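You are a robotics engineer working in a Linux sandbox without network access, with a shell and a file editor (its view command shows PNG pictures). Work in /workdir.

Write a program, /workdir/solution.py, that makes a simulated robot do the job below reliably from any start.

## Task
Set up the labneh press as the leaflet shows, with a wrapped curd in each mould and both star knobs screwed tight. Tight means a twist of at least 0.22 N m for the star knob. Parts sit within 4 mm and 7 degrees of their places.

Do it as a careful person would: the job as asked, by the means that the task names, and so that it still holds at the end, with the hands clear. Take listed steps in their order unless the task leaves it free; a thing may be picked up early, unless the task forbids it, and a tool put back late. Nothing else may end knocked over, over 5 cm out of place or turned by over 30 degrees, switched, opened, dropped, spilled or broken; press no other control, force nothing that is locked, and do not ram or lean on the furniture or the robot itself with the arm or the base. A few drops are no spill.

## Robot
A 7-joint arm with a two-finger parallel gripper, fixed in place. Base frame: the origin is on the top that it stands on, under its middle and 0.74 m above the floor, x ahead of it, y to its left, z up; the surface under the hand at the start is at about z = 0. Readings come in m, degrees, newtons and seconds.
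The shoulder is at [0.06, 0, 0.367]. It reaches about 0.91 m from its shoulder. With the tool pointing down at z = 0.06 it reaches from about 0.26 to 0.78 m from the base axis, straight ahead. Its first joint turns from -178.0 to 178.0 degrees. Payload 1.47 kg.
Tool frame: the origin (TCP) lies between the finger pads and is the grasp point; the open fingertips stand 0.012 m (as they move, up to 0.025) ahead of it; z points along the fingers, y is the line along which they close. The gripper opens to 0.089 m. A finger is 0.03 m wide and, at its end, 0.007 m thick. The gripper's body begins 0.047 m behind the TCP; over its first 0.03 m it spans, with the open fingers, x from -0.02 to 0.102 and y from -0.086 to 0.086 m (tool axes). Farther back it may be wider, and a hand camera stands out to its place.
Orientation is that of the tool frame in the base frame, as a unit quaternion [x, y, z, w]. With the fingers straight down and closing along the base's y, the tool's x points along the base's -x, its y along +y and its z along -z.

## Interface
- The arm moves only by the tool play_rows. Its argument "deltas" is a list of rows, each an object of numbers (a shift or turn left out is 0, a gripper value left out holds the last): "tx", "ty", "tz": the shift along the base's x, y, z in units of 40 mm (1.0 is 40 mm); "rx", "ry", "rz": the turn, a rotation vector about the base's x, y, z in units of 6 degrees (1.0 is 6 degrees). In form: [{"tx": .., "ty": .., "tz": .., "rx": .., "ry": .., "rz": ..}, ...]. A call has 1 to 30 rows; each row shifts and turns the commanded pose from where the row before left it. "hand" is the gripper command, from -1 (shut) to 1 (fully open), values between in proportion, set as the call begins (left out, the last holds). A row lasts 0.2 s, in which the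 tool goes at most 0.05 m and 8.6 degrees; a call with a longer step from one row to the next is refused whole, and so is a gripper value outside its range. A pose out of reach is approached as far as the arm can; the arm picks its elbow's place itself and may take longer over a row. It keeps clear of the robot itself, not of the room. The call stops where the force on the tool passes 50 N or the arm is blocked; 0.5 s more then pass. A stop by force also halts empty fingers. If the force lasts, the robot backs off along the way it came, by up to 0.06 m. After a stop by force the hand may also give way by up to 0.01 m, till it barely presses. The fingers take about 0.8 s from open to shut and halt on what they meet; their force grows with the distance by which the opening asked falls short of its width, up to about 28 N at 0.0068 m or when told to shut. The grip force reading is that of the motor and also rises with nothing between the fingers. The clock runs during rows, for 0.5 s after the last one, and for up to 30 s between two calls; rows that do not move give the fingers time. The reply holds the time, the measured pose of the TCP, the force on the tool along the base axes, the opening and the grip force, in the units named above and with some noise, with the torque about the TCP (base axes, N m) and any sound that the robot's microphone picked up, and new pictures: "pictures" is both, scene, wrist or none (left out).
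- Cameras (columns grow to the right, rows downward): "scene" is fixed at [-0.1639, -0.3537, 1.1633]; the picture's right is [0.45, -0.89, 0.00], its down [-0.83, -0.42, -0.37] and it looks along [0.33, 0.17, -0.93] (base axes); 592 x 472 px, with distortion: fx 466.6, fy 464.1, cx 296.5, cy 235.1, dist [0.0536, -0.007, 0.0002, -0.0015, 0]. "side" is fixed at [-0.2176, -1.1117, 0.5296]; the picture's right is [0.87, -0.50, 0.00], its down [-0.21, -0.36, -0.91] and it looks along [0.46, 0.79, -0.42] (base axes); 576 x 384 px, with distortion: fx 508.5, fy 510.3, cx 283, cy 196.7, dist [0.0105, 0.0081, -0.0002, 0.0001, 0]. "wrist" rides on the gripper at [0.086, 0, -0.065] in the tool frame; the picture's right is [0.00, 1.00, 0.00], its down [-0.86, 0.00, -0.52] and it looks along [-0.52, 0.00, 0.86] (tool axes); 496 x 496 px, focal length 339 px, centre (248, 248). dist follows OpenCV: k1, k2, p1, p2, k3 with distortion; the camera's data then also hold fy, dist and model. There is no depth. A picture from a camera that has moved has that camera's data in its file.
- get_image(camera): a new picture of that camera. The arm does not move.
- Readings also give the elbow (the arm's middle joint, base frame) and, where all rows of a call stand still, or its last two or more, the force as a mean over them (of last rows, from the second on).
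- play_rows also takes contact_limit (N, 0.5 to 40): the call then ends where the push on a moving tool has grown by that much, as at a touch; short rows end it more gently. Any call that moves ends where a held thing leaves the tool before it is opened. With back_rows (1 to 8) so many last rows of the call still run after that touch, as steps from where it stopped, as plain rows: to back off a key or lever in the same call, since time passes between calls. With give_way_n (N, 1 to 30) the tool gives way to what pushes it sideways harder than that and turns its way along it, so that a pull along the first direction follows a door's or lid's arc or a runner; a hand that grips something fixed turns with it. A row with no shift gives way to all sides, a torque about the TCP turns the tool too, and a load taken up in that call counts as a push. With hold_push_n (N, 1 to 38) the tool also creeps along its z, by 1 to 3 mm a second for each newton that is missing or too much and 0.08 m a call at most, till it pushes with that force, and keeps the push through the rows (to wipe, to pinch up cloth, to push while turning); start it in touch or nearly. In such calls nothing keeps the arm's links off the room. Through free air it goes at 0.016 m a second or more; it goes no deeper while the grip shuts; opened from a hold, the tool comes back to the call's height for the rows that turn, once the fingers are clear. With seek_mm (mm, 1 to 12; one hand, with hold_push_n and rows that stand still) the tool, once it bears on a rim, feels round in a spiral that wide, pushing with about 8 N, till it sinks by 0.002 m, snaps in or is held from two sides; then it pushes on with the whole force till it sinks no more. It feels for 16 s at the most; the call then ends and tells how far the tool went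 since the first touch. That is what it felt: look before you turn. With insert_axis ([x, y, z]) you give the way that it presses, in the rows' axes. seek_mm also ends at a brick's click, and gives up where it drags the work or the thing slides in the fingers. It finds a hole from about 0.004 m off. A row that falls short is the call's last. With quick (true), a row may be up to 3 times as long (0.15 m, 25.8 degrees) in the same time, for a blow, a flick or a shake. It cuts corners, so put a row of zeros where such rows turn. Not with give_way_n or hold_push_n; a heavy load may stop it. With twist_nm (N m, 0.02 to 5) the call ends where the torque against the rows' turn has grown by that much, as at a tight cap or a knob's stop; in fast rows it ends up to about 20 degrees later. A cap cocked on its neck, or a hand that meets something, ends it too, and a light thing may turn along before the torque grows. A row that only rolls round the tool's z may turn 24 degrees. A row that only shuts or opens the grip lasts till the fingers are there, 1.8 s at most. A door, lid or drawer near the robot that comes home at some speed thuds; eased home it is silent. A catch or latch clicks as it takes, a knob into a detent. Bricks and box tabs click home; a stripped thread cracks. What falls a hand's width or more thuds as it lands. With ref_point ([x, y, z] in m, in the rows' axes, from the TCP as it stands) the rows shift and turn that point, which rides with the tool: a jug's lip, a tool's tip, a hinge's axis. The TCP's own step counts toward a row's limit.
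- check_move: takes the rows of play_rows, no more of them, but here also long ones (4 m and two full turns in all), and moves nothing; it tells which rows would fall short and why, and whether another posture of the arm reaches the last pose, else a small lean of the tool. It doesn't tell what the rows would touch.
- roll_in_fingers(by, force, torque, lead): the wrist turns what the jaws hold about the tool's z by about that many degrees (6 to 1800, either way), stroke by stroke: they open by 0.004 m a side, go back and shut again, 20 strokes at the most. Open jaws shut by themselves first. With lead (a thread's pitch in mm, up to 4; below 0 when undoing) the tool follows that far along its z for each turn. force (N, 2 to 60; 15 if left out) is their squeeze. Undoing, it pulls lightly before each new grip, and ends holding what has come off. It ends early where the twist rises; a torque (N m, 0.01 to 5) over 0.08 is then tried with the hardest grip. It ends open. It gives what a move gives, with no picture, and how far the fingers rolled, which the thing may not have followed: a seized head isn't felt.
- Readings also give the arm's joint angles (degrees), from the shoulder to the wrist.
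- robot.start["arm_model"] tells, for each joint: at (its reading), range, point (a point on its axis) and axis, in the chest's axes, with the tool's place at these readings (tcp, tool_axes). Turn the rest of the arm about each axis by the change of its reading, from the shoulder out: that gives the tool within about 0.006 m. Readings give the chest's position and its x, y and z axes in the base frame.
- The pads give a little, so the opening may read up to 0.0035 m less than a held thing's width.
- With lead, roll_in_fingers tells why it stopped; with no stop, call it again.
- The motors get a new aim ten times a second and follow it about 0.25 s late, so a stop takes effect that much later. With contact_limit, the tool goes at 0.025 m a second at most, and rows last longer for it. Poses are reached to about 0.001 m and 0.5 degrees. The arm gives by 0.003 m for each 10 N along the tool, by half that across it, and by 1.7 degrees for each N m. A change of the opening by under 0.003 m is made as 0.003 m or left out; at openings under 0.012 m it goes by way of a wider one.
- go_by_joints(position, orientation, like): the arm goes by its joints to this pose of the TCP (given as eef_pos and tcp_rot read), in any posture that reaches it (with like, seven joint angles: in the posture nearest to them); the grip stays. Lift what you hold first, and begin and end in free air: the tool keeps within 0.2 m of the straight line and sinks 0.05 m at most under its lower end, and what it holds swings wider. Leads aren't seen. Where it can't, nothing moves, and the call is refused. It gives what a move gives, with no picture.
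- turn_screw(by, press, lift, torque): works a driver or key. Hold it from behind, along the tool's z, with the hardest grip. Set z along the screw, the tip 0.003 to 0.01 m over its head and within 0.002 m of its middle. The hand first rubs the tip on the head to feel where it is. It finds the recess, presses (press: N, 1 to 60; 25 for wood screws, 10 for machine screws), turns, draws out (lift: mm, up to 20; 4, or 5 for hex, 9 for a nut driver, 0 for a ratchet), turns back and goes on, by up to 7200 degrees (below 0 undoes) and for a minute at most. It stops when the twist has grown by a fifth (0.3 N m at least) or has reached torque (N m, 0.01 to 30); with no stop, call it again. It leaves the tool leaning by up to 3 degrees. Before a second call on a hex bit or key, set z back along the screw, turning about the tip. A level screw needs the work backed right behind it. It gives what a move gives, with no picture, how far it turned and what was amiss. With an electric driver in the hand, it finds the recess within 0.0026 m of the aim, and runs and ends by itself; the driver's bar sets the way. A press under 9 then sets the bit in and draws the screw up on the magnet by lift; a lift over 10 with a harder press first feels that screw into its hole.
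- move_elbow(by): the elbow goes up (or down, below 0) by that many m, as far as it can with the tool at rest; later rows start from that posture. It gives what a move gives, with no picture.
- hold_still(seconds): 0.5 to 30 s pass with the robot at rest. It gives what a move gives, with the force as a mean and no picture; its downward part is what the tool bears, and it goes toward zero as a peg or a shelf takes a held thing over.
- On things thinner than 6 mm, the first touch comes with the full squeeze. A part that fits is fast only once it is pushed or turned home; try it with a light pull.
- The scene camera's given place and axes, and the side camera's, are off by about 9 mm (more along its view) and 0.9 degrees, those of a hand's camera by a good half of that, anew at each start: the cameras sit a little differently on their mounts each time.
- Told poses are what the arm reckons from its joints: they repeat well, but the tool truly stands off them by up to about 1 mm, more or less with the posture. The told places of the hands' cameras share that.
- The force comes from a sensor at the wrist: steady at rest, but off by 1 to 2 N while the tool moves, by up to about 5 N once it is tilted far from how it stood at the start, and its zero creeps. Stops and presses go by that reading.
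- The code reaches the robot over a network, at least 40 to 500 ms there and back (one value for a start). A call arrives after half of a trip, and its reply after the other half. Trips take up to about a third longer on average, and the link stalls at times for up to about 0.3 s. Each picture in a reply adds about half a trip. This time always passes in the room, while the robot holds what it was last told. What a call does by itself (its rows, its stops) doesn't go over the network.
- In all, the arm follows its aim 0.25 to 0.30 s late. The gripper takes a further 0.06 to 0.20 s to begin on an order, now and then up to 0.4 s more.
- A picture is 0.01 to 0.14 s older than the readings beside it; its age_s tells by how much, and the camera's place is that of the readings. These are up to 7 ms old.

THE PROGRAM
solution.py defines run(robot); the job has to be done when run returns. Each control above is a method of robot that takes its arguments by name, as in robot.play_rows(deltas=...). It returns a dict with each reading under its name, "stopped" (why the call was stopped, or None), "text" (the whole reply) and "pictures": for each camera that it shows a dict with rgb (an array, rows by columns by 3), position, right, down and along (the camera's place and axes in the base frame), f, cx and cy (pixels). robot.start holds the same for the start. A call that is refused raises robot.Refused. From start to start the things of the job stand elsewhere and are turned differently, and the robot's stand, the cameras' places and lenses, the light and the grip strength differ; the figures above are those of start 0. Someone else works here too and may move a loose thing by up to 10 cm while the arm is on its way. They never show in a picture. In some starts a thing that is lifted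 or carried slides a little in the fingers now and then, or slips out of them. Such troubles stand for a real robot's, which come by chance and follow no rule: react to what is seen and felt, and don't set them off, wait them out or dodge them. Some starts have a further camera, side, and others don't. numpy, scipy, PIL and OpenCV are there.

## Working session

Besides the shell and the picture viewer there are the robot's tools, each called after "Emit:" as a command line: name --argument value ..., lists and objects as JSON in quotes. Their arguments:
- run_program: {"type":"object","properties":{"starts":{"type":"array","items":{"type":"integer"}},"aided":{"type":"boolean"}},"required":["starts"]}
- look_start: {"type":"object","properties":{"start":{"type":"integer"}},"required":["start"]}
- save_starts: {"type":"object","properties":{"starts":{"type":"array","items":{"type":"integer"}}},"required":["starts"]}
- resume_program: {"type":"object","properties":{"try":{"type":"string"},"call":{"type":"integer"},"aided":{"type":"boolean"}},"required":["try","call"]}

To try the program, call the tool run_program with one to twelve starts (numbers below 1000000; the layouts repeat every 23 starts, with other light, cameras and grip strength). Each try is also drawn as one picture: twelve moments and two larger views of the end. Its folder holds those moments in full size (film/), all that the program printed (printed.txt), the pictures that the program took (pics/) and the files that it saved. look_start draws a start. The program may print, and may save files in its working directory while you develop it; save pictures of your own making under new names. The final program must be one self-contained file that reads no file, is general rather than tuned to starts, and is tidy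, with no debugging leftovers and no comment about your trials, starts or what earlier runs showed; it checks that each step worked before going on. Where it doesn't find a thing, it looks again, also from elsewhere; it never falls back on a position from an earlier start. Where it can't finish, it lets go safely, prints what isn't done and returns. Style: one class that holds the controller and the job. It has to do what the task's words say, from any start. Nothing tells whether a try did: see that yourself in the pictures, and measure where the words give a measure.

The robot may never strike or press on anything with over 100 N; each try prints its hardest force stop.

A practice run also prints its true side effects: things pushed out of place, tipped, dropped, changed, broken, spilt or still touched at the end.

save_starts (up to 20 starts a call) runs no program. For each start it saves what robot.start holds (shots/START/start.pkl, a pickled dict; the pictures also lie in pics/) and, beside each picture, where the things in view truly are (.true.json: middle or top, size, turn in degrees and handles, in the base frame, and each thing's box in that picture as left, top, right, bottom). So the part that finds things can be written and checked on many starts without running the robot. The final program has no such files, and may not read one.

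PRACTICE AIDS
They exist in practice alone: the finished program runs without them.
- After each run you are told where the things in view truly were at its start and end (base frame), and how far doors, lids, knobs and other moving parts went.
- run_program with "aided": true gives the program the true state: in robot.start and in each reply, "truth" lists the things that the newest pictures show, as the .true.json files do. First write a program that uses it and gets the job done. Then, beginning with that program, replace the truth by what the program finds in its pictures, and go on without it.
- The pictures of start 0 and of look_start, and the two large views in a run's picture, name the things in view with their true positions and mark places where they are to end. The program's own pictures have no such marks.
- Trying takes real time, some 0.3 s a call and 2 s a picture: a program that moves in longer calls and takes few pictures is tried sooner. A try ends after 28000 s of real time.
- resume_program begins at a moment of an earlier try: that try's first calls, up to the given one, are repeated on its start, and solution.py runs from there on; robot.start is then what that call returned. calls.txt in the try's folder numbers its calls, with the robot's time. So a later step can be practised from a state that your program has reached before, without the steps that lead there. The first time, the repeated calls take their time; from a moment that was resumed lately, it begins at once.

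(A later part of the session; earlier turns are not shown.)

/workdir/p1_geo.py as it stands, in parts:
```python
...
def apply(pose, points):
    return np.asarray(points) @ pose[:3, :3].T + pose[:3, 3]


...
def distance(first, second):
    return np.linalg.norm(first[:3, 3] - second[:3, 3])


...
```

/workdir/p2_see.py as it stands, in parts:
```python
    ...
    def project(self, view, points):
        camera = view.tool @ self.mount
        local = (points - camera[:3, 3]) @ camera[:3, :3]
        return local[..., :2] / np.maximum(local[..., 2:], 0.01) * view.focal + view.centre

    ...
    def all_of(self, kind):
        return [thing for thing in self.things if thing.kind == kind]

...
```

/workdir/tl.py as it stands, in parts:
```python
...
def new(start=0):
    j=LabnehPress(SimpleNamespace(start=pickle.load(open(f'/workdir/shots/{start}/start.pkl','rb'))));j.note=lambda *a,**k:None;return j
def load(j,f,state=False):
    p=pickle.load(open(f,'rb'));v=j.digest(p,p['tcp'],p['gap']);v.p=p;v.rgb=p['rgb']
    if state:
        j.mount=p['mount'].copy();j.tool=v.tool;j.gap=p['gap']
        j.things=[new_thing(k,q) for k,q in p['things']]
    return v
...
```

```bash
cd /workdir && cat p4_job.py
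```

```text
    # ------------------------------------------------------------------ the survey

    def scan(self, poses):
        """Pictures from those of these poses that can be reached."""
        return [self.look() for pose in poses if self.travel(pose)]

    def overview(self, turn):
        """Pictures of the whole table, from stands that are swung round by this much."""
        return self.scan(from_polar(np.add(key, (0, turn, 0, 0, 0, 0))) for key in SURVEY)

    def survey(self):
        """Looks over the table, calibrates the camera on the press base and finds the things."""
        self.travel(from_polar((0.38, to_polar(self.tool)[1], 0.36, 0, 0, 0)))
        views = []
        for turn in (0, 20, -20):
            views += self.overview(turn)
            self.find_table(views)
            for kind in ("leaflet", "base"):
                self.take_stock([kind], views, slack=0.016)
            if len(self.things) == 2:
                break
        else:
            raise Trouble("the press base or the leaflet is not to be seen")
        self.base = self.all_of("base")[0]
        self.find_walls()
        close = self.calibrate(views)
        for thing in self.things:
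            thing.pose = self.measure(thing, close if thing is self.base else views)[0]
        self.take_stock(COUNTS, views + close)

    def find_walls(self):
        """Keeps the hand from the wall behind the leaflet and from what stands beside the table."""
        middle, size, yaw = cv2.minAreaRect(self.table)
        for quarter in range(4):
            side = frame((*middle, 0), (0, 0, yaw + 90 * quarter))
            wall = side[:2, 0] @ self.all_of("leaflet")[0].pose[:2, 1] > 0.7
            edge = size[quarter % 2] / 2 + (0 if wall else 0.05)
            self.room.append(solid(apply(side, block((edge, edge + 1), (-2, 2), (-0.1, 2 if wall else 0.15)))))

    def calibrate(self, views):
        """Fits the camera's place on the hand to pictures of the press base from all round."""
        middle = apply(self.base.pose, (0, 0, SLAB_TOP))
        stands = ((0, -30), (-55, 0), (-125, -8), (-90, -20), (0, 0), (55, 0), (125, -8), (90, -20))
        close = self.scan(self.eye_pose(middle, 0.33, spin, inward) for spin, inward in stands)
        level = (0.005, 0.005, 0, 0, 0, 3)
        self.base.pose = self.fit(self.base, self.base.pose, views + close, level, reaches=(12, 9, 6, 4), calibrate=True)[0]
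        self.base.pose, support = self.fit(self.base, self.base.pose, close, level, calibrate=True)
        if len(close) < 3 or support < 0.5:
            raise Trouble("the camera could not be calibrated on the press base")
        return close

    def look_round(self, point, reach):
        """Up to three pictures of a point from different sides."""
        stands = ((0, -30), (-70, 0), (70, 0), (0, 10), (-50, -30), (50, -30), (-40, 20), (40, 20), (0, -50))
        poses = (self.eye_pose(point, reach, spin, inward) for spin, inward in stands)
        return list(islice((self.look() for pose in poses if self.travel(pose)), 3))

    def study(self, thing):
        """Measures a thing that may lean on another."""
        views = self.look_round(apply(thing.pose, (0, 0, thing.form.height / 2)), 0.26)
        pose, quality = self.measure_askew(thing, views, (0, 14, 28))
        self.note("study", thing, pose, views, quality)
        if quality > 0.3:
            thing.pose = pose

    def search(self, kind, place=None):
        """Looks for a missing thing, first round a place and then over the whole table."""
        count = len(self.all_of(kind))
        self.set_gap(OPEN)
        if place is not None:
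            self.take_stock([kind], self.look_round(place * [1, 1, 0], 0.36), middle=place, span=0.25)
        for turn in (0, 20, -20):
            if len(self.all_of(kind)) > count:
                return
            self.take_stock([kind], self.overview(turn))
        if len(self.all_of(kind)) == count:
            raise Trouble(f"a {kind} is not to be seen")

    # ------------------------------------------------------------------ picking up

    @staticmethod
    def strain(tool):
        """How awkward a pose is for the arm."""
        key = to_polar(tool)
        if np.linalg.norm(wrist_of(tool) - SHOULDER) > 0.645 or abs(key[3]) > 160:
            return np.inf
        return abs(key[3]) / 90 + np.hypot(*key[4:]) / 10

    @staticmethod
    def grasps(kind, lean):
        """The tool's poses that hold a part, in the part's frame, leaning about the line of closing."""
        part = PARTS[kind]
        heel = 0.011 * np.clip(lean / 24, -1, 1)
        tip = part.tip + (0.015 - abs(heel)) * np.sin(np.radians(abs(lean)))
        return [frame(turn=(0, 0, yaw)) @ frame((part.spot[0], y, tip)) @ DOWN @ frame(turn=(0, lean, 0))
                @ frame((heel, 0, -tip_lead(part.width)))
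                for yaw, y in product(part.yaws, {part.spot[1], -part.spot[1]})]

    def approach(self, thing):
        """Brings the open hand over a part. Returns the grasp and its lean."""
        part, back, options = PARTS[thing.kind], frame((0, 0, -0.06)), []
        for lean in (0, 12, -12, 24, -24, 36, -36):
            ranked = []
            for grasp in self.grasps(thing.kind, lean):
                tool = thing.pose @ grasp
                if self.strain(tool) < np.inf and self.lowest(tool, part.width) > 0.001:
                    room = min(self.clearance(pose, part.opening, skip=[thing]) for pose in (tool, tool @ back))
                    if room > 0.002:
                        ranked.append((self.strain(tool) - 100 * min(room, 0.02), tool @ back, [tool], grasp, lean))
            options += [option[1:] for option in sorted(ranked, key=lambda option: option[0])[:4]]
        return self.travel_to_one(options, f"the {thing.kind}")[2:]

    def pick(self, thing):
        """Takes a part and lifts it. Returns whether it is held straight."""
        part = PARTS[thing.kind]
        self.set_gap(part.opening)
        if any(self.overlaps(thing, slate, 0.01) for slate in self.all_of("slate")):
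            self.study(thing)
        for _ in range(4):
            grasp, lean = self.approach(thing)
            before, view = thing.pose, self.look()
            thing.pose, quality = self.measure(thing, [view], 0.012)
            self.note("hover", thing, views=[view], q=quality)
            if quality < 0.3:
                raise Trouble(f"the {thing.kind} is not where it was")
            if distance(before, thing.pose) < 0.008 and np.linalg.norm(turn_between(before, thing.pose)) < 12:
                break
        tool = thing.pose @ grasp
        self.move(tool @ frame((0, 0, -0.01 - thing.form.height + part.tip)))
        if self.move(tool, 0.005, contact_limit=6):
            raise Trouble(f"the fingers met something at the {thing.kind}")
        if not thing.form.period:
            thing.pose = thing.pose @ frame(turn=(0, 0, yaw_of(grasp @ DOWN)))
        thing.in_hand = np.linalg.inv(self.tool) @ thing.pose
        thing.in_hand[1, 3] = np.linalg.inv(grasp)[1, 3]
        self.set_gap(part.width - CURD_SQUEEZE if thing.kind == "curd" else 0)
        self.hold(thing)
        view = self.look()
        seen, support = self.see_held(view, thing.in_hand)
        self.note("held", thing, view.tool @ seen, [view], support)
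        log("   bias", ((seen - thing.in_hand)[:3, 3] * 1000).round(2), turn_between(thing.in_hand, seen).round(2))
        if not self.gripping() or support < 0.3:
            self.hold(None)
            raise Trouble(f"the {thing.kind} is not in the fingers")
        thing.seems = np.linalg.inv(thing.in_hand) @ seen
        stopped = self.move(tool @ frame((0, 0, -0.05)), 0.012)
        if stopped:
            raise Trouble(f"lifting the {thing.kind}: {stopped}")
        return lean == 0 and tilt_of(thing.pose) < 4

    def hold(self, thing):
        """Notes which part, if any, is in the fingers."""
        if self.held:
            self.held.form = SHAPES[self.held.kind]
        self.held = thing
        if thing and thing.kind == "curd":
            thing.form = SQUEEZED_CURD

    def gripping(self):
        """Whether the fingers' opening and force fit the held part."""
        if self.held.kind == "curd":
            return self.reply["grip_force"] > 0.7
        return -0.0025 < self.gap - PARTS[self.held.kind].width < 0.005

    def see_held(self, view, in_hand):
        """Where the held part shows in the tool frame, if it is near this pose, and how clearly."""
        thing, axes = self.held, view.tool[:3, :3]
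        pose, support = self.fit(thing, view.tool @ in_hand, [view], (0.003, 0, 0.003, 0, 4, 0), axes)
        return np.linalg.inv(view.tool) @ pose, support

    def check_hold(self, view):
        """Follows a slide of the held part in the fingers. Returns whether it was a large one."""
        thing, steps = self.held, np.linspace(-0.012, 0.012, 25)
        before = thing.in_hand @ thing.seems
        seen, support = self.see_held(view, before)
        swept = self.sweep(thing, view.tool @ before, [view], (steps, [0], steps, [0], np.arange(-15, 16, 3), [0]),
                           view.tool[:3, :3])[0]
        other, other_support = self.see_held(view, np.linalg.inv(view.tool) @ swept)
        log('   supports', round(support, 2), round(other_support, 2), ((other - before)[:3, 3] * 1000).round(1))
        if other_support > support + 0.15:
            seen, support = self.see_held(view, other)
        self.note("held", thing, view.tool @ seen @ np.linalg.inv(thing.seems), [view], support)
        log("   slide", ((seen - before)[:3, 3] * 1000).round(2), turn_between(before, seen).round(2))
        if not self.gripping() or support < 0.3:
            raise Trouble(f"the {thing.kind} has shifted or slipped from the fingers")
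        shift, turn = distance(before, seen), np.linalg.norm(turn_between(before, seen))
        if shift > 0.0008 or turn > 1.5:
            thing.in_hand = seen @ np.linalg.inv(thing.seems)
        return shift > 0.003 or turn > 3

    # ------------------------------------------------------------------ putting down

    def carry(self, goals, rise, load=None):
        """Brings the held part over one of these poses and returns that pose."""
        thing, ranked = self.held, []
        wide = max(self.gap, PARTS[thing.kind].width) + 0.012
        for goal in goals:
            tool = goal @ np.linalg.inv(thing.in_hand)
            if self.strain(tool) < np.inf and self.lowest(tool, self.gap) > 0.0005:
                room = min(self.clearance(shifted(tool, (0, 0, z)), gap, load)
                           for z in (0, rise) for gap in (self.gap, wide))
                deeper = shifted(tool, (0, 0, -0.025 if thing.kind == "knob" and not load else -0.008))
                if room > 0:
                    ranked.append((self.strain(tool) - 100 * min(room, 0.03),
                                   shifted(tool, (0, 0, rise + 0.02)), [deeper], goal))
        options = [option[1:] for option in sorted(ranked, key=lambda option: option[0])[:8]]
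        return self.travel_to_one(options, f"the place for the {thing.kind}")[2]

    def lower(self, tool, part):
        """Lowers the held part till it touches. Returns how far the tool is still above this pose."""
        end = shifted(tool, (0, 0, 0 if part.drop else -0.008))
        for _ in range(4):
            before = self.tool
            stopped = self.move(end, 0.003, contact_limit=5)
            left = self.tool[2, 3] - tool[2, 3]
            log("   contact", bool(stopped), ((self.tool - tool)[:3, 3] * 1000).round(2))
            if not self.gripping():
                raise Trouble(f"the {self.held.kind} has slipped from the fingers")
            if not stopped or left < part.play or distance(before, self.tool) < 0.001:
                break
        return left

    def release(self, rise):
        """Lets go and draws the hand up."""
        thing = self.held
        self.set_gap(max(self.gap, PARTS[thing.kind].width) + 0.012)
        self.hold(None)
        self.move(shifted(self.tool, (0, 0, rise + 0.03)))
        return thing

    def set_down(self):
        """Stands the held part on a free piece of the table."""
        thing = self.held
        radius = thing.form.radius
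        taken = np.concatenate([apply(other.pose, other.form.skin) for other in self.things if other is not thing])

        def merit(spot):
            free = min(np.hypot(*(taken[:, :2] - spot[:2, 3]).T).min(), self.inset(spot[:2, 3]))
            return min(free - radius, 0.06) - 0.04 * distance(spot, self.tool)

        spots = [frame(from_polar((r, bearing, 0, 0, 0, 0))[:3, 3])
                 for r in np.arange(0.3, 0.61, 0.05) for bearing in range(-100, 81, 6)]
        goal = self.carry([spot @ frame(turn=(0, 0, yaw)) for spot in sorted(spots, key=merit)[-4:]
                           for yaw in ALL_ROUND], 0.01, thing)
        self.check_hold(self.look())
        tool = goal @ np.linalg.inv(thing.in_hand)
        self.move(shifted(tool, (0, 0, 0.012)))
        self.move(shifted(tool, (0, 0, -0.01)), 0.003, contact_limit=4)
        thing.pose = goal
        self.release(0.01)

    def seat(self, host, place):
        """Puts the held part at this place on its host, and checks that it sits there."""
        thing = self.held
        part, period = PARTS[thing.kind], thing.form.period
        for _ in range(4):
            goals = [host.pose @ frame(place, (0, 0, yaw)) @ frame((0, 0, part.drop))
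                     for yaw in ((0, 180) if period == 180 else ALL_ROUND)]
            on_host = np.linalg.inv(host.pose) @ self.carry(goals, part.rise - part.drop)
            view = self.look()
            if self.check_hold(view):
                continue
            self.check_host(host, view)
            tool = host.pose @ on_host @ np.linalg.inv(thing.in_hand)
            self.aim(shifted(tool, (0, 0, part.rise - part.drop + 0.004)))
            left = self.lower(tool, part)
            if left > part.play:
                self.play([{}] * 3, hold_push_n=6, seek_mm=4, insert_axis=[0, 0, -1])
                left = self.tool[2, 3] - tool[2, 3]
                log("   seek", ((self.tool - tool)[:3, 3] * 1000).round(2))
            if left < part.play:
                break
            self.move(shifted(self.tool, (0, 0, part.rise - part.drop + 0.02 - left)), 0.006)
        else:
            raise Trouble(f"the {thing.kind} does not go into its place")
        goal = thing.pose = host.pose @ on_host @ frame((0, 0, -part.drop))
        self.release(part.rise - part.drop)
        view = self.look()
        thing.pose, quality = self.measure(thing, [view], 0.004)
        self.note("placed", thing, views=[view], q=quality)
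        log("   placed change", ((thing.pose - goal)[:3, 3] * 1000).round(2))
        if quality < 0.2 or distance(thing.pose, goal) > 0.0035:
            raise Trouble(f"the {thing.kind} does not sit in its place")
        thing.placed = True

    def check_host(self, host, view):
        """Measures the thing that the held part is to go on, from the posture that will put it there."""
        spread = (0.0008, 0.0008, 0.0005, 0, 0, 0.3 * bool(host.form.period))
        pose, support = self.fit(host, host.pose, [view], spread, others=self.neighbours(host))
        self.note("host", host, pose, [view], support)
        log("   host change", ((pose - host.pose)[:3, 3] * 1000).round(2))
        if support > 0.4:
            host.pose = pose

    def aim(self, pose):
        """Goes to a pose more exactly than one move does."""
        for _ in range(3):
            self.move(pose)
            log("   aim error", ((self.tool - pose)[:3, 3] * 1000).round(2))
            if np.hypot(*(self.tool - pose)[:2, 3]) < 0.0004:
                break

    # ------------------------------------------------------------------ the job

    def install(self, kind, host, place):
        """Fetches a part of this kind and seats it on its host, trying anew where that goes wrong."""
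        thing = None
        for _ in range(8):
            try:
                if thing:
                    self.recover(thing)
                if all(other.placed for other in self.all_of(kind)):
                    self.search(kind)
                thing = min((other for other in self.all_of(kind) if not other.placed), key=lambda other: other.troubles)
                if not self.pick(thing):
                    self.set_down()
                    self.pick(thing)
                self.seat(host, place)
                return thing
            except Trouble as trouble:
                log("TROUBLE", trouble)
                if "not to be seen" in str(trouble):
                    raise
        raise Trouble(f"the {kind} could not be put in its place")

    def recover(self, thing):
        """Sets a part down if it is still held, and else finds it again."""
        thing.troubles += 1
        if self.held:
            self.play([{}] * 4)
            if self.gripping():
                self.set_down()
                return
            thing.pose = self.tool @ thing.in_hand
            self.hold(None)
        self.set_gap(PARTS[thing.kind].opening)
        self.move(self.tool @ frame((0, 0, -0.04)))
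        self.things = [other for other in self.things if other is not thing]
        self.search(thing.kind, thing.pose[:3, 3])

    def measure_knob(self, knob):
        """Measures where a knob is on its rod, and above all how high."""
        view, axis = self.look(), knob.pose[:2, 3]
        heights = np.arange(-0.006, 0.0061, 0.0005)
        pose = self.sweep(knob, knob.pose, [view], ([0], [0], heights, [0], [0], [0]))[0]
        knob.pose = pose
        knob.pose = self.measure(knob, [view], 0.001)[0]
        knob.pose, support = self.fit(knob, knob.pose, [view], (0.0005, 0.0005, 0.002, 0, 0, 3))
        self.note("knob", knob, views=[view], q=support)
        if support < 0.3:
            raise Trouble("a knob is not on its rod")

    def turn_knob(self, knob, degrees):
        """Screws a knob down by up to this much. Returns how far it turned and whether it came tight."""
        part = PARTS["knob"]
        self.set_gap(part.opening)
        if np.hypot(*(self.tool - knob.pose)[:2, 3]) > 0.005:
            tools = sorted((knob.pose @ grasp for grasp in self.grasps("knob", 0)), key=self.strain)
            self.travel_to_one([(shifted(tool, (0, 0, 0.03)), [shifted(tool, (0, 0, -0.015))]) for tool in tools[:3]], "a knob")
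            self.measure_knob(knob)
        tool = shifted(self.tool, apply(knob.pose, (0, 0, part.tip + tip_lead(part.width))) - self.tool[:3, 3])
        self.aim(frame(tool[:3, 3], (0, 0, yaw_of(tool @ DOWN))) @ DOWN)
        reply = self.read(self.robot.roll_in_fingers(by=float(degrees), force=25, torque=TWIST, lead=PITCH * 1000))
        turned = reply.get("fingers rolled", 0)
        knob.pose = shifted(knob.pose, (0, 0, -PITCH * turned / 360))
        self.measure_knob(knob)
        return turned, "twist" in (reply["stopped"] or "")

    def run_down(self, knob):
        """Screws a knob down till it is just on its collar."""
        for _ in range(8):
            left = knob.pose[2, 3] - self.base.pose[2, 3] - KNOB_Z
            if left < 0.0008 or self.turn_knob(knob, min(1080, (left - 0.0003) / PITCH * 360))[1]:
                return
        raise Trouble("a knob does not go down its rod")

    def tighten(self, knobs):
        """Turns the knobs by turns till each in a row is tight at once."""
        firm = 0
        for knob in islice(cycle(knobs), 16):
            turned, tight = self.turn_knob(knob, 360)
            firm = (firm + 1 if turned < 45 else 1) * tight
            if firm == 2:
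                return
        raise Trouble("the knobs do not come tight")

    def assemble(self):
        self.survey()
        log("mount", (np.linalg.inv(CAMERA) @ self.mount)[:3, 3] * 1000, turn_between(CAMERA, self.mount))
        for thing in self.things:
            self.note("found", thing, q=thing.quality)
        tray = self.install("tray", self.base, (0, 0, SLAB_TOP))
        moulds = [self.install("mould", tray, (x, 0, FLOOR)) for x in (-SEAT_X, SEAT_X)]
        for mould in moulds:
            self.install("curd", mould, (0, 0, FLOOR))
        for mould in moulds:
            self.install("plunger", mould, (0, 0, FLOOR + SHAPES["curd"].height))
        self.install("bar", self.base, (0, 0, BAR_Z))
        for x in (-ROD_X, ROD_X):
            self.install("collar", self.base, (x, 0, COLLAR_Z))
        knobs = []
        for x in (-ROD_X, ROD_X):
            knobs.append(self.install("knob", self.base, (x, 0, KNOB_ON_Z)))
            self.run_down(knobs[-1])
        self.tighten(knobs[::-1])

    def run(self):
        self.assemble()
        self.move(shifted(self.tool, (0, 0, 0.08)))


def run(robot):
    LabnehPress(robot).run()
```

```bash
cd /workdir && cat dev.py devrun.py quick.py full.py sum.sh tl.py mkstate.py truth.py; ls; ls runs | tail -30
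```

```text
import pickle, time, traceback
np.set_printoptions(precision=4, suppress=True, linewidth=170)
LOG = open('log.txt', 'w')
def log(*a):
    print(*a, file=LOG, flush=True)
class Spy:
    def __init__(s, robot):
        s.r = robot; s.n = 0; s.start = robot.start; s.Refused = robot.Refused
    def __getattr__(s, name):
        f = getattr(s.r, name)
        def g(**k):
            s.n += 1
            r = f(**k)
            o = {a: b for a, b in k.items() if a != 'deltas'}
            if name == 'check_move':
                if 'would fall short' in r: log(f'  #{s.n} check', str(r['would fall short'])[:200])
            else:
                extra = {a[:12]: (b[:70] if isinstance(b, str) and name == 'play_rows' else b) for a, b in r.items() if a not in ('mean force', 'text', 'clock', 'eef_pos', 'tcp_rot', 'force', 'torque', 'finger_gap', 'grip_force', 'joint angles', 'elbow', 'chest position', 'chest axes', 'pictures', 'truth') and b}
                log(f"  #{s.n} t{r['clock']:.0f} {name[:4]}{len(k.get('deltas', []))}", o or '', r['eef_pos'], 'F', r['force'], 'g', r['finger_gap'], r['grip_force'], 'q', [round(x) for x in r['joint angles']], extra or '')
            return r
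        return g
class Dev(LabnehPress):
    nview = 0; truth = []
    def look(s):
        v = super().look(); s.nview += 1; v.n = s.nview
        p = dict(s.reply['pictures']['wrist']); p.update(tcp=s.tool[:3, 3], gap=s.gap, mount=s.mount, truth=s.reply.get('truth'), things=[(t.kind, t.pose) for t in s.things], held=(s.held.kind, s.held.in_hand) if s.held else None)
        pickle.dump(p, open(f'v{v.n:03d}.pkl', 'wb')); log('view', v.n)
        s.truth = s.reply.get('truth') or []
        return v
    def note(s, what, thing, pose=None, views=(), q=None):
        pose = thing.pose if pose is None else pose
        c = apply(pose, (0, 0, thing.form.height / 2)); e = ''
        T = s.truth['things'] if isinstance(s.truth, dict) else s.truth
        T = [o for o in T if thing.kind in o['name']]
        if T:
            o = min(T, key=lambda o: np.linalg.norm(c - o['centre'])); e = f"err {((c - o['centre']) * 1000).round(1)} true tilt {o['tilt']} yaw {o['yaw']}"
        log(what, thing.kind, pose[:3, 3], f'yaw {yaw_of(pose):.1f} tilt {tilt_of(pose):.1f}', '' if q is None else f'q {q:.2f}', e)
        for v in views[-1:]:
            im = np.ascontiguousarray(v.image.clip(0, 255).astype(np.uint8)[..., ::-1])
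            pts = s.outline(thing, pose, v)[0]
            for x, y in s.project(v, apply(pose, pts))[::2]:
                if 0 <= x < 495 and 0 <= y < 495: im[int(round(y)), int(round(x))] = (0, 255, 0)
            cv2.imwrite(f'o{v.n:03d}_{what}_{thing.kind}.jpg', im)
    def dump(s, name):
        pickle.dump({k: v for k, v in s.__dict__.items() if k not in ('robot', 'reply', 'truth')}, open(name, 'wb'))
    def install(s, *a):
        s.dump(f'state{s.robot.n:03d}.pkl'); log('==== install', a[0], 'state', s.robot.n)
        return super().install(*a)
    def recover(s, thing):
        s.dump(f'state{s.robot.n:03d}_rec.pkl')
        r = s.robot.r.get_image(camera='scene'); s.robot.n += 1; cv2.imwrite(f'rec{s.robot.n:03d}.jpg', r['pictures']['scene']['rgb'][..., ::-1])
        T = r.get('truth') or []; T = T['things'] if isinstance(T, dict) else T
        log('   truth', [(o['centre'], o['tilt']) for o in T if thing.kind in o['name']], 'tool', s.tool[:3, 3])
        return super().recover(thing)
    if QUICK:
        def run_down(s, knob): s.turn_knob(knob, 200)
        def tighten(s, knobs): pass
def run(robot):
    job = Dev(Spy(robot))
    try:
        job.run()
    except Exception:
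        log(traceback.format_exc()); print(traceback.format_exc()[-300:])
    pickle.dump({k: v for k, v in job.__dict__.items() if k not in ('robot', 'reply')}, open('state.pkl', 'wb'))

QUICK = True

QUICK = False
#!/bin/bash
# compact summary of a run's log
grep -v '^  #\|^view\|^found\|aim error\|^host\|^Traceback\|^  File\|^    \S\|^     ' $1/log.txt | sed -E 's/\[ ?-?0\.[0-9]+ +-?0?\.[0-9]* +-?0\.[0-9]* *\] yaw [-0-9.]+ //; s/true tilt ([0-9]+) yaw [-0-9.]*/T\1/; s/tilt 0.0 //; s/ +/ /g; s/\[ /[/g; s/ \]/]/g; s/ change//; s/==== install/\n==/' | tr '\n' '|' | sed 's/|==/\n==/g' | cut -c1-${2:-1200}; echo
import sys,time,pickle,glob
from truth import things
src=open('/workdir/p1_geo.py').read()+open('/workdir/p2_see.py').read()+open('/workdir/p3_move.py').read()+open('/workdir/p4_job.py').read()
exec(src)
from mont import mont
np.set_printoptions(precision=4,suppress=True,linewidth=150)
def log(*a): pass
def new(start=0):
    j=LabnehPress(SimpleNamespace(start=pickle.load(open(f'/workdir/shots/{start}/start.pkl','rb'))));j.note=lambda *a,**k:None;return j
def load(j,f,state=False):
    p=pickle.load(open(f,'rb'));v=j.digest(p,p['tcp'],p['gap']);v.p=p;v.rgb=p['rgb']
    if state:
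        j.mount=p['mount'].copy();j.tool=v.tool;j.gap=p['gap']
        j.things=[new_thing(k,q) for k,q in p['things']]
    return v
def T(kind,pose): return new_thing(kind,pose)
def draw(j,v,items,scale=2,crop=None):
    im=cv2.resize(np.ascontiguousarray(v.rgb[...,::-1]),None,fx=scale,fy=scale,interpolation=cv2.INTER_CUBIC);P=[]
    for it in items:
        pts=it if isinstance(it,np.ndarray) else apply(it.pose,j.outline(it,it.pose,v)[0])
        px=(j.project(v,pts)+.5)*scale-.5;P.append(px)
        for x,y in px: cv2.circle(im,(int(round(x)),int(round(y))),1 if scale>1.5 else 0,(0,255,0),-1)
    if crop and len(np.concatenate(P)):
        c=np.concatenate(P).mean(0).astype(int).clip(crop//2,496*scale-crop//2).astype(int);im=im[c[1]-crop//2:c[1]+crop//2,c[0]-crop//2:c[0]+crop//2]
    return im
PAL=np.array([[0,0,0],[40,70,120],[90,90,90],[230,230,230],[0,200,255],[0,0,255]],np.uint8)
import sys,base64,zlib
open('/workdir/state.py','w').write("import base64,zlib\nSTATE=pickle.loads(zlib.decompress(base64.b64decode(%r)))\n"%base64.b64encode(zlib.compress(open(sys.argv[1],'rb').read())).decode())
import json,numpy as np
def things(s):
    T=[]
    for c in ('scene','side','wrist'):
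        for o in json.load(open(f'/workdir/shots/{s}/pics/000_{c}.true.json'))['things']:
            if not any(o['name']==t['name'] and o['centre']==t['centre'] for t in T): T.append(o)
    return T
__pycache__
a.py
ba.py
base.py
build.sh
dev.py
devrun.py
exp.py
fit0.py
fit0_told.py
full.py
geo.py
he19.npy
kin.py
lay.py
mkstate.py
mont.py
mount19.npy
p1_geo.py
p2_see.py
p3_move.py
p4_job.py
pics
quick.py
runs
shots
solution.py
start0
state.py
sum.sh
t_see.py
tl.py
truth.py
006_start19
007_start19
008_start0
008_start1
008_start11
008_start12
008_start14
008_start21
008_start3
008_start9
009_start19
010_start19
011_start19
012_start19
013_start1
013_start2
014_start2
015_start0
015_start1
015_start2
015_start3
016_start0
016_start1
016_start2
016_start3
016_start4
016_start5
016_start6
016_start7
017_start2
```

View /workdir/start0/pics/000_scene.png

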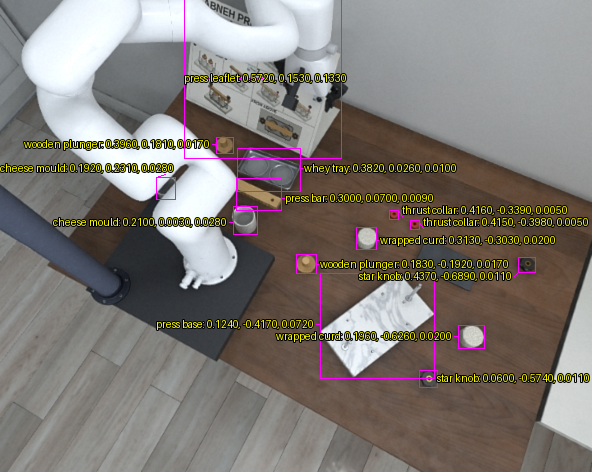

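```bash
cd /workdir && for i in 0 2 4 6; do echo "--- $i"; grep -n 'TROUBLE\|left the tool\|Error\|truth' runs/016_start$i/log.txt | cut -c1-330; done; cat exp.py; nproc; free -g
```

```text
--- 0
119:  #85 t171 play30  [0.3666, -0.2501, 0.1219] F [0.1, 0.1, 0.3] g 0.0 1.9 q [-53, 11, 13, 144, -4, 26, 6] {'stopped': 'stopped in row 24: the held thing left the tool; the commanded pose is', 'joints allow': [180.0, -220.0], 'stopped in r': 'the held thing left the tool; the commanded pose is now the measured o'}
120:TROUBLE the arm was stopped on its way: stopped in row 24: the held thing left the tool; the commanded pose is now the measured one
121:   truth [([0.399, -0.186, 0.029], 3), ([0.21, 0.003, 0.028], 0)] tool [ 0.3666 -0.2501  0.1219]
237:TROUBLE the mould does not sit in its place
238:   truth [([0.09, -0.398, 0.056], 0), ([0.157, -0.433, 0.056], 0)] tool [ 0.0906 -0.3975  0.127 ]
333:TROUBLE a mould is not to be seen
--- 2
73:TROUBLE the fingers met something at the tray
74:   truth [([0.445, -0.23, 0.01], 0)] tool [ 0.4498 -0.1907  0.0337]
94:TROUBLE the fingers met something at the tray
95:   truth [([0.445, -0.23, 0.01], 0)] tool [ 0.4511 -0.1915  0.0343]
450:TROUBLE the place for the collar is out of reach
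451:   truth [([0.2, -0.32, 0.129], 0), ([0.05, -0.269, 0.248], 1)] tool [ 0.0494 -0.2693  0.2699]
487:TROUBLE the place for the collar is out of reach
488:   truth [([0.2, -0.32, 0.129], 0), ([0.049, -0.27, 0.248], 0)] tool [ 0.049  -0.27    0.2698]
524:TROUBLE the place for the collar is out of reach
525:   truth [([0.2, -0.32, 0.129], 0), ([0.049, -0.27, 0.248], 0)] tool [ 0.0494 -0.2696  0.2697]
561:TROUBLE the place for the collar is out of reach
562:   truth [([0.2, -0.32, 0.129], 0), ([0.05, -0.27, 0.247], 1)] tool [ 0.0496 -0.2699  0.2701]
598:TROUBLE the place for the collar is out of reach
599:   truth [([0.2, -0.32, 0.129], 0), ([0.049, -0.269, 0.248], 0)] tool [ 0.0491 -0.2696  0.2694]
635:TROUBLE the place for the collar is out of reach
636:   truth [([0.2, -0.32, 0.129], 0), ([0.048, -0.27, 0.247], 1)] tool [ 0.0486 -0.2705  0.2692]
672:TROUBLE the place for the collar is out of reach
673:   truth [([0.2, -0.32, 0.129], 0), ([0.049, -0.27, 0.248], 1)] tool [ 0.0491 -0.27    0.2704]
709:TROUBLE the place for the collar is out of reach
--- 4
77:TROUBLE the fingers met something at the tray
78:   truth [([0.517, -0.147, 0.01], 0)] tool [ 0.5092 -0.107   0.0333]
175:TROUBLE the place for the mould is out of reach
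176:   truth [([0.099, -0.298, 0.056], 0), ([0.145, -0.256, 0.246], 0)] tool [ 0.145  -0.2558  0.2702]
190:TROUBLE the mould is out of reach
191:   truth [([0.099, -0.298, 0.056], 0), ([0.076, -0.501, 0.028], 0)] tool [ 0.0693 -0.2703  0.27  ]
218:TROUBLE the place for the mould is out of reach
219:   truth [([0.099, -0.298, 0.056], 0), ([0.145, -0.257, 0.246], 0)] tool [ 0.1453 -0.256   0.2699]
233:TROUBLE the mould is out of reach
234:   truth [([0.099, -0.298, 0.056], 0), ([0.077, -0.501, 0.028], 0)] tool [ 0.0696 -0.2697  0.2699]
261:TROUBLE the place for the mould is out of reach
262:   truth [([0.099, -0.298, 0.056], 0), ([0.145, -0.256, 0.246], 0)] tool [ 0.145  -0.2553  0.2696]
276:TROUBLE the mould is out of reach
277:   truth [([0.099, -0.298, 0.056], 0), ([0.076, -0.5, 0.028], 0)] tool [ 0.0697 -0.2683  0.2704]
304:TROUBLE the place for the mould is out of reach
305:   truth [([0.099, -0.298, 0.056], 0), ([0.146, -0.257, 0.245], 0)] tool [ 0.1462 -0.2564  0.2694]
319:TROUBLE the mould is out of reach
--- 6
219:  #136 t298 play19  [0.366, -0.1691, 0.1353] F [-0.2, 0.2, -0.5] g 0.0407 0.0 q [-105, 4, 74, 154, -10, 26, 4] {'stopped': 'stopped in row 9: the held thing left the tool; the commanded pose is ', 'joints allow': [170.0, -220.0], 'stopped in r': 'the held thing left the tool; the commanded pose is now the measured o'}
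220:TROUBLE the arm was stopped on its way: stopped in row 9: the held thing left the tool; the commanded pose is now the measured one
221:   truth [([0.273, -0.228, 0.024], 90), ([0.415, 0.025, 0.053], 0)] tool [ 0.366  -0.1691  0.1353]
240:TROUBLE the curd is not where it was
241:   truth [([0.273, -0.228, 0.024], 90), ([0.415, 0.025, 0.053], 0)] tool [ 0.269  -0.229   0.1074]
259:TROUBLE the curd is not where it was
260:   truth [([0.273, -0.228, 0.024], 90), ([0.415, 0.025, 0.053], 0)] tool [ 0.2708 -0.2283  0.1077]
278:TROUBLE the curd is not where it was
279:   truth [([0.273, -0.228, 0.024], 90), ([0.415, 0.025, 0.053], 0)] tool [ 0.2705 -0.2288  0.1074]
298:TROUBLE the curd is not where it was
299:   truth [([0.273, -0.228, 0.024], 90), ([0.415, 0.025, 0.053], 0)] tool [ 0.2703 -0.2289  0.1069]
318:TROUBLE the curd is not where it was
319:   truth [([0.273, -0.228, 0.024], 90), ([0.415, 0.025, 0.053], 0)] tool [ 0.2706 -0.2291  0.1077]
338:TROUBLE the curd is not where it was
339:   truth [([0.273, -0.228, 0.024], 90), ([0.415, 0.025, 0.053], 0)] tool [ 0.271  -0.2286  0.1077]
358:TROUBLE the curd is not where it was
def run(robot):
    j = Dev(Spy(robot)); r = j.robot
    def bend(joints, step=50):
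        start = np.array(j.reply["joint angles"]); count = int(abs(joints - start).max() / step) + 1
        for share in np.arange(1, count + 1) / count:
            like = start + (joints - start) * share; pose = j.tool_at(like)
            try:
                j.read(r.go_by_joints(position=pose[:3, 3].tolist(), like=like.tolist(), orientation=Rotation.from_matrix(pose[:3, :3]).as_quat().tolist()))
            except r.Refused as e:
                log('REFUSED', like.round(), e)
    try:
        j.set_gap(.036)
        j.travel(from_polar((0.38, to_polar(j.tool)[1], 0.36, 0, 0, 0)))
        az = -92
        j.travel(from_polar((.27, az, .27, 0, 0, 0)))
        bend(np.array([az, -38, 0, 158, 0, 60, 0.]))
        for sign in (1, -1):
            q = np.array([90, -32, -70, 136, 145, -62, -137.]) * [sign, 1, sign, 1, sign, 1, sign]
            a = az if sign > 0 else -70
            q[0] += a
            bend(q)
            for spin in (0, 60, -60, -90, 90):
                for rr in (.184, .16):
                    j.reaches(j.route(from_polar((rr, a, .22, spin, 0, 0))), [from_polar((rr, a, .15, spin, 0, 0))]) and log('ok', spin, rr)
            j.travel(from_polar((.184, a, .22, -40 * sign, 0, 0)))
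            j.travel(from_polar((.27, a, .27, 0, 0, 0)))
            bend(np.array([az, -38, 0, 158, 0, 60, 0.]))
        j.read(r.move_elbow(by=-.28)); log(j.reply['elbow'], j.reply['text'][:200])
        j.read(r.move_elbow(by=.4)); log(j.reply['elbow'], j.reply['text'][:200])
        j.read(r.move_elbow(by=-.28)); log(j.reply['elbow'])
        j.travel(from_polar((.55, -40, .3, 0, 0, 0)))
        j.read(r.move_elbow(by=.4)); log(j.reply['elbow'])
        j.read(r.move_elbow(by=-.2)); log(j.reply['elbow'])
        j.travel(from_polar((.27, az, .27, 0, 0, 0)))
        bend(np.array([az, -38, 0, 158, 0, 60, 0.]))
    except Exception:
        log(traceback.format_exc())
2
               total        used        free      shared  buff/cache   available
Mem:               3           0           3           0           0           3
Swap:              0           0           0
```

```bash
cd /workdir && grep -h ' roll0' runs/016_start{1,5,7}/log.txt | cut -c1-700 | head -4; grep -h 'roll' runs/012_start19/log.txt | cut -c1-600 | tail -3; ls runs/016_start6/*.pkl | wc -l; grep -n '^view\|TROUBLE' runs/016_start6/log.txt | sed -n 36,60p | tr '\n' ' ' | cut -c1-900
```

```text
  #459 t987 roll0 {'by': 200.0, 'force': 25, 'torque': 0.34, 'lead': 1.25} [0.1762, -0.2988, 0.1718] F [0.0, -0.2, -0.2] g 0.0532 0.1 q [31, 73, -99, 152, 74, 79, 145] {'fingers roll': 200.0, 'strokes': 2}
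  #482 t1073 roll0 {'by': 200.0, 'force': 25, 'torque': 0.34, 'lead': 1.25} [0.198, -0.1, 0.1717] F [-2.0, 2.0, 1.4] g 0.0352 26.7 q [2, -82, -62, 181, -61, 82, 176] {'stopped': 'the arm has no room for the strokes', 'fingers roll': 131.0, 'strokes': 7}
  #433 t926 roll0 {'by': 200.0, 'force': 25, 'torque': 0.34, 'lead': 1.25} [0.1647, -0.2988, 0.1722] F [0.0, 0.4, 0.4] g 0.0524 0.2 q [-125, -21, 58, 158, 30, 38, 175] {'fingers roll': 200.0, 'strokes': 2}
  #457 t996 roll0 {'by': 200.0, 'force': 25, 'torque': 0.34, 'lead': 1.25} [-0.0332, -0.2713, 0.1731] F [-0.2, 0.3, 0.0] g 0.0521 0.0 q [-111, -18, 2, 165, 1, 34, 23] {'fingers roll': 200.0, 'strokes': 3}
  #62 t890 roll0 {'by': 360, 'force': 25, 'torque': 0.3, 'lead': 1.25} [0.5429, -0.1505, 0.165] F [0.7, -0.5, 0.0] g 0.0524 0.2 q [27, 29, -47, 119, 30, 45, -5] {'stopped': 'the twist at the wrist rose to the torque asked for', 'fingers roll': 14.0, 'strokes': 2}
  #68 t910 roll0 {'by': 360, 'force': 25, 'torque': 0.45, 'lead': 1.25} [0.3472, -0.11, 0.1653] F [0.8, -0.4, 0.0] g 0.0517 0.0 q [28, -20, -54, 160, -28, 35, 26] {'stopped': 'the twist at the wrist rose to the torque asked for', 'fingers roll': 1.0, 'strokes': 2}
  #74 t933 roll0 {'by': 360, 'force': 25, 'torque': 0.45, 'lead': 1.25} [0.543, -0.1507, 0.1645] F [1.0, -0.3, -0.5] g 0.0524 0.0 q [33, 32, -53, 118, 36, 47, 16] {'stopped': 'the twist at the wrist rose to the torque asked for', 'fingers roll': 34.0, 'strokes': 2}
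76
220:TROUBLE the arm was stopped on its way: stopped in row 9: the held thing left the tool; the commanded pose is now the measured one 228:view 36 231:view 37 234:view 38 238:view 39 240:TROUBLE the curd is not where it was 247:view 40 250:view 41 253:view 42 257:view 43 259:TROUBLE the curd is not where it was 266:view 44 269:view 45 272:view 46 276:view 47 278:TROUBLE the curd is not where it was 286:view 48 289:view 49 292:view 50 296:view 51 298:TROUBLE the curd is not where it was 306:view 52 309:view 53 312:view 54 316:view 55 
```

```bash
cd /workdir && grep -h "fingers rolled" -r runs/01[12]_start19/*.txt | head -2 | cut -c1-400; cat > a.py <<'E'
from tl import *
j=new(6);ims=[]
for n in (36,37,38,39,43):
    v=load(j,f'runs/016_start6/v{n:03d}.pkl',True)
    c=j.project(v,np.array([[.273,-.228,.024]]))[0].astype(int).clip(80,416)
    ims.append(cv2.resize(v.rgb[c[1]-80:c[1]+80,c[0]-80:c[0]+80,::-1],(400,400),interpolation=cv2.INTER_CUBIC))
import glob
f=sorted(glob.glob('runs/016_start6/o*hover_curd.jpg'))[0]
v=load(j,'runs/016_start6/v'+f.split('/')[-1][1:4]+'.pkl',True)
t=min(j.all_of('curd'),key=lambda t:distance(t.pose,j.tool))
c=j.project(v,apply(t.pose,[[0,0,.02]]))[0].astype(int).clip(80,416)
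ims.append(cv2.resize(v.rgb[c[1]-80:c[1]+80,c[0]-80:c[0]+80,::-1],(400,400),interpolation=cv2.INTER_CUBIC))
cv2.imwrite('pics/a.png',np.vstack([np.hstack(ims[:3]),np.hstack(ims[3:])]))
E
python3 a.py
```

```text
fingers rolled: 720.0
fingers rolled: 720.0
```

View /workdir/pics/a.png

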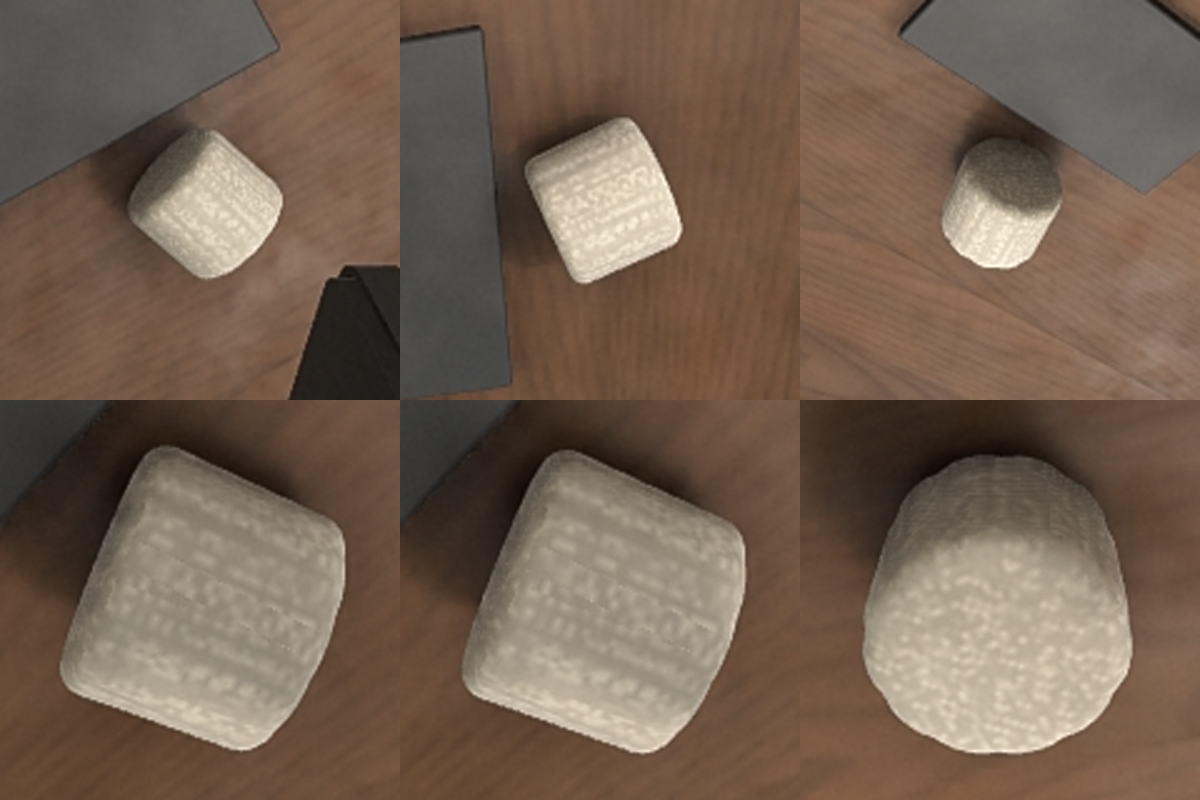

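```bash
cd /workdir && for f in runs/016_start{1,5,7}/log.txt runs/011_start19/log.txt runs/012_start19/log.txt; do echo $f; grep -h '^  #' $f | grep -B1 ' roll0' | grep -v '^--' | sed -E "s/F \[[^]]*\]//; s/'force'.*'lead': 1.25//; s/'joints allow'/JA/; s/the twist at the wrist rose to the torque asked for/TW/" | cut -c1-200; done
```

```text
runs/016_start1/log.txt
  #458 t978 play5  [0.1772, -0.2982, 0.1724]  g 0.0564 0.0 q [29, 84, -100, 151, 78, 90, -57] {JA: [230.0, -120.0]}
  #459 t987 roll0 {'by': 200.0, } [0.1762, -0.2988, 0.1718]  g 0.0532 0.1 q [31, 73, -99, 152, 74, 79, 145] {'fingers roll': 200.0, 'strokes': 2}
  #481 t1038 play5  [0.1983, -0.0981, 0.1728]  g 0.056 0.2 q [4, -85, -62, 181, -62, 84, 41] {JA: [130.0, -220.0]}
  #482 t1073 roll0 {'by': 200.0, } [0.198, -0.1, 0.1717]  g 0.0352 26.7 q [2, -82, -62, 181, -61, 82, 176] {'stopped': 'the arm has no room for the strokes', 'fingers roll': 131.0, 'strokes': 7}
runs/016_start5/log.txt
  #432 t916 play4  [0.1643, -0.2975, 0.1726]  g 0.0562 0.1 q [-76, -13, 5, 160, 2, 33, -5] {JA: [220.0, -180.0]}
  #433 t926 roll0 {'by': 200.0, } [0.1647, -0.2988, 0.1722]  g 0.0524 0.2 q [-125, -21, 58, 158, 30, 38, 175] {'fingers roll': 200.0, 'strokes': 2}
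  #456 t977 play5  [-0.0333, -0.2711, 0.1734]  g 0.0562 0.1 q [-119, -19, 11, 165, 6, 34, -1] {JA: [210.0, -190.0]}
  #457 t996 roll0 {'by': 200.0, } [-0.0332, -0.2713, 0.1731]  g 0.0521 0.0 q [-111, -18, 2, 165, 1, 34, 23] {'fingers roll': 200.0, 'strokes': 3}
runs/016_start7/log.txt
  #305 t600 play5  [0.6287, -0.1533, 0.1731]  g 0.0564 0.1 q [122, -48, -125, 95, -44, 60, 24] {JA: [170.0, -210.0]}
  #306 t618 roll0 {'by': 200.0, } [0.6277, -0.153, 0.172]  g 0.0536 0.1 q [119, -52, -120, 95, -50, 63, 46] {'fingers roll': 200.0, 'strokes': 3}
  #327 t656 play4  [0.4801, -0.0179, 0.1723]  g 0.0564 0.1 q [97, -38, -98, 135, -51, 51, 32] {JA: [170.0, -220.0]}
  #328 t674 roll0 {'by': 200.0, } [0.48, -0.0179, 0.1718]  g 0.0524 0.0 q [100, -31, -102, 136, -44, 47, 48] {'fingers roll': 200.0, 'strokes': 3}
runs/011_start19/log.txt
  #1 t510 roll0 {'by': 720, } [0.3473, -0.11, 0.1702]  g 0.0524 0.2 q [-55, -16, 36, 160, 18, 35, 173] {'fingers roll': 720.0, 'strokes': 5}
  #2 t511 play1 {'pictures': 'wrist'} [0.3473, -0.11, 0.1702]  g 0.0524 0.0 q [-55, -16, 36, 160, 18, 35, 173] {JA: [30.0, -360.0]}
  #3 t564 roll0 {'by': 720, } [0.3474, -0.1104, 0.1668]  g 0.0524 0.1 q [-54, -15, 36, 161, 18, 33, 173] {'fingers roll': 720.0, 'strokes': 5}
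  #4 t564 play1 {'pictures': 'wrist'} [0.3474, -0.1104, 0.1668]  g 0.0524 0.0 q [-54, -15, 36, 161, 18, 33, 173] {JA: [30.0, -360.0]}
  #5 t617 roll0 {'by': 720, } [0.3477, -0.1103, 0.1649]  g 0.0524 0.1 q [-56, -15, 38, 161, 18, 32, 173] {'fingers roll': 720.0, 'strokes': 5}
  #6 t618 play1 {'pictures': 'wrist'} [0.3477, -0.1103, 0.165]  g 0.0524 0.0 q [-56, -15, 38, 161, 18, 32, 173] {JA: [30.0, -360.0]}
  #7 t670 roll0 {'by': 720, } [0.3476, -0.1103, 0.1626]  g 0.0519 0.1 q [-56, -15, 38, 161, 17, 32, 175] {'fingers roll': 720.0, 'strokes': 5}
  #8 t671 play1 {'pictures': 'wrist'} [0.3476, -0.1103, 0.1626]  g 0.0519 0.1 q [-56, -15, 38, 161, 17, 32, 175] {JA: [30.0, -360.0]}
  #9 t710 roll0 {'by': 720, } [0.3478, -0.1099, 0.1614]  g 0.0524 0.2 q [-52, -14, 34, 161, 15, 31, 114] {'stopped': 'TW', 'fingers roll': 333.0, 'strokes': 4}
runs/012_start19/log.txt
  #2 t468 play1 {'pictures': 'wrist'} [0.3477, -0.1098, 0.1732]  g 0.0524 0.1 q [-37, -14, 17, 161, 8, 34, 0] {JA: [210.0, -190.0]}
  #3 t537 roll0 {'by': 1800, } [0.3465, -0.1093, 0.1695]  g 0.0524 0.0 q [-71, -21, 54, 160, 30, 37, 175] {'fingers roll': 1090.0, 'strokes': 7}
  #4 t538 play1 {'pictures': 'wrist'} [0.3465, -0.1093, 0.1696]  g 0.0524 0.1 q [-71, -21, 54, 160, 30, 37, 175] {JA: [20.0, -360.0]}
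  #5 t578 roll0 {'by': 450, } [0.348, -0.11, 0.1687]  g 0.0524 0.0 q [-46, -14, 27, 160, 13, 34, 98] {'fingers roll': 450.0, 'strokes': 4}
  #23 t608 play8 {'contact_limit': 5} [0.5432, -0.1506, 0.1725]  g 0.0356 27.6 q [-16, 19, -2, 120, 1, 41, -6] {'stopped': 'stopped in row 5: the force on the tool changed by as much as was aske', JA:
  #24 t674 roll0 {'by': 1800, } [0.5427, -0.1501, 0.1695]  g 0.0524 0.1 q [26, 28, -46, 118, 28, 46, 175] {'fingers roll': 1100.0, 'strokes': 7}
  #25 t675 play1 {'pictures': 'wrist'} [0.5427, -0.1501, 0.1695]  g 0.0524 0.1 q [26, 28, -46, 118, 28, 46, 175] {JA: [20.0, -360.0]}
  #26 t715 roll0 {'by': 450, } [0.5439, -0.1503, 0.1675]  g 0.0532 0.1 q [9, 23, -28, 118, 15, 43, 95] {'fingers roll': 450.0, 'strokes': 4}
  #31 t724 play7  [0.347, -0.1097, 0.1676]  g 0.0532 0.1 q [8, -15, -32, 161, -14, 33, 10] {JA: [180.0, -220.0]}
  #32 t754 roll0 {'by': 360, } [0.3482, -0.1099, 0.1665]  g 0.0512 0.1 q [-1, -13, -21, 161, -9, 32, 6] {'fingers roll': 360.0, 'strokes': 4}
  #37 t761 play7  [0.5432, -0.1506, 0.1661]  g 0.0512 0.1 q [0, 21, -18, 120, 10, 40, -7] {JA: [210.0, -180.0]}
  #38 t781 roll0 {'by': 360, } [0.5441, -0.1509, 0.1648]  g 0.0512 0.1 q [26, 29, -46, 118, 30, 45, 160] {'fingers roll': 360.0, 'strokes': 3}
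  #43 t793 play7  [0.3476, -0.1106, 0.1667]  g 0.0512 0.1 q [28, -20, -54, 160, -28, 35, 20] {JA: [170.0, -220.0]}
  #44 t822 roll0 {'by': 360, } [0.3477, -0.1101, 0.1655]  g 0.0512 0.0 q [9, -14, -33, 160, -14, 33, 10] {'fingers roll': 360.0, 'strokes': 4}
  #49 t830 play7  [0.5434, -0.1508, 0.1658]  g 0.0512 0.1 q [9, 23, -28, 119, 16, 42, -12] {JA: [210.0, -180.0]}
  #50 t847 roll0 {'by': 360, } [0.5429, -0.1511, 0.1659]  g 0.0517 0.2 q [25, 28, -44, 119, 27, 44, 89] {'stopped': 'TW', 'fingers roll': 138.0, 'strokes': 3}
  #55 t856 play7  [0.3474, -0.1101, 0.165]  g 0.0517 0.1 q [27, -19, -52, 160, -27, 35, 20] {JA: [170.0, -220.0]}
  #56 t869 roll0 {'by': 360, } [0.3474, -0.1097, 0.1649]  g 0.0512 0.1 q [26, -18, -51, 160, -25, 35, 21] {'stopped': 'TW', 'fingers roll': 1.0, 'strokes': 2}
  #61 t876 play7  [0.5435, -0.1496, 0.1653]  g 0.0512 0.0 q [26, 28, -45, 119, 28, 44, -20] {JA: [220.0, -170.0]}
  #62 t890 roll0 {'by': 360, } [0.5429, -0.1505, 0.165]  g 0.0524 0.2 q [27, 29, -47, 119, 30, 45, -5] {'stopped': 'TW', 'fingers roll': 14.0, 'strokes': 2}
  #67 t898 play7  [0.3473, -0.1101, 0.1658]  g 0.0524 0.1 q [30, -21, -56, 160, -30, 36, 22] {JA: [170.0, -220.0]}
  #68 t910 roll0 {'by': 360, } [0.3472, -0.11, 0.1653]  g 0.0517 0.0 q [28, -20, -54, 160, -28, 35, 26] {'stopped': 'TW', 'fingers roll': 1.0, 'strokes': 2}
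  #73 t918 play7  [0.5425, -0.1515, 0.1644]  g 0.0517 0.1 q [28, 29, -48, 119, 31, 45, -21] {JA: [220.0, -170.0]}
  #74 t933 roll0 {'by': 360, } [0.543, -0.1507, 0.1645]  g 0.0524 0.0 q [33, 32, -53, 118, 36, 47, 16] {'stopped': 'TW', 'fingers roll': 34.0, 'strokes': 2}
```

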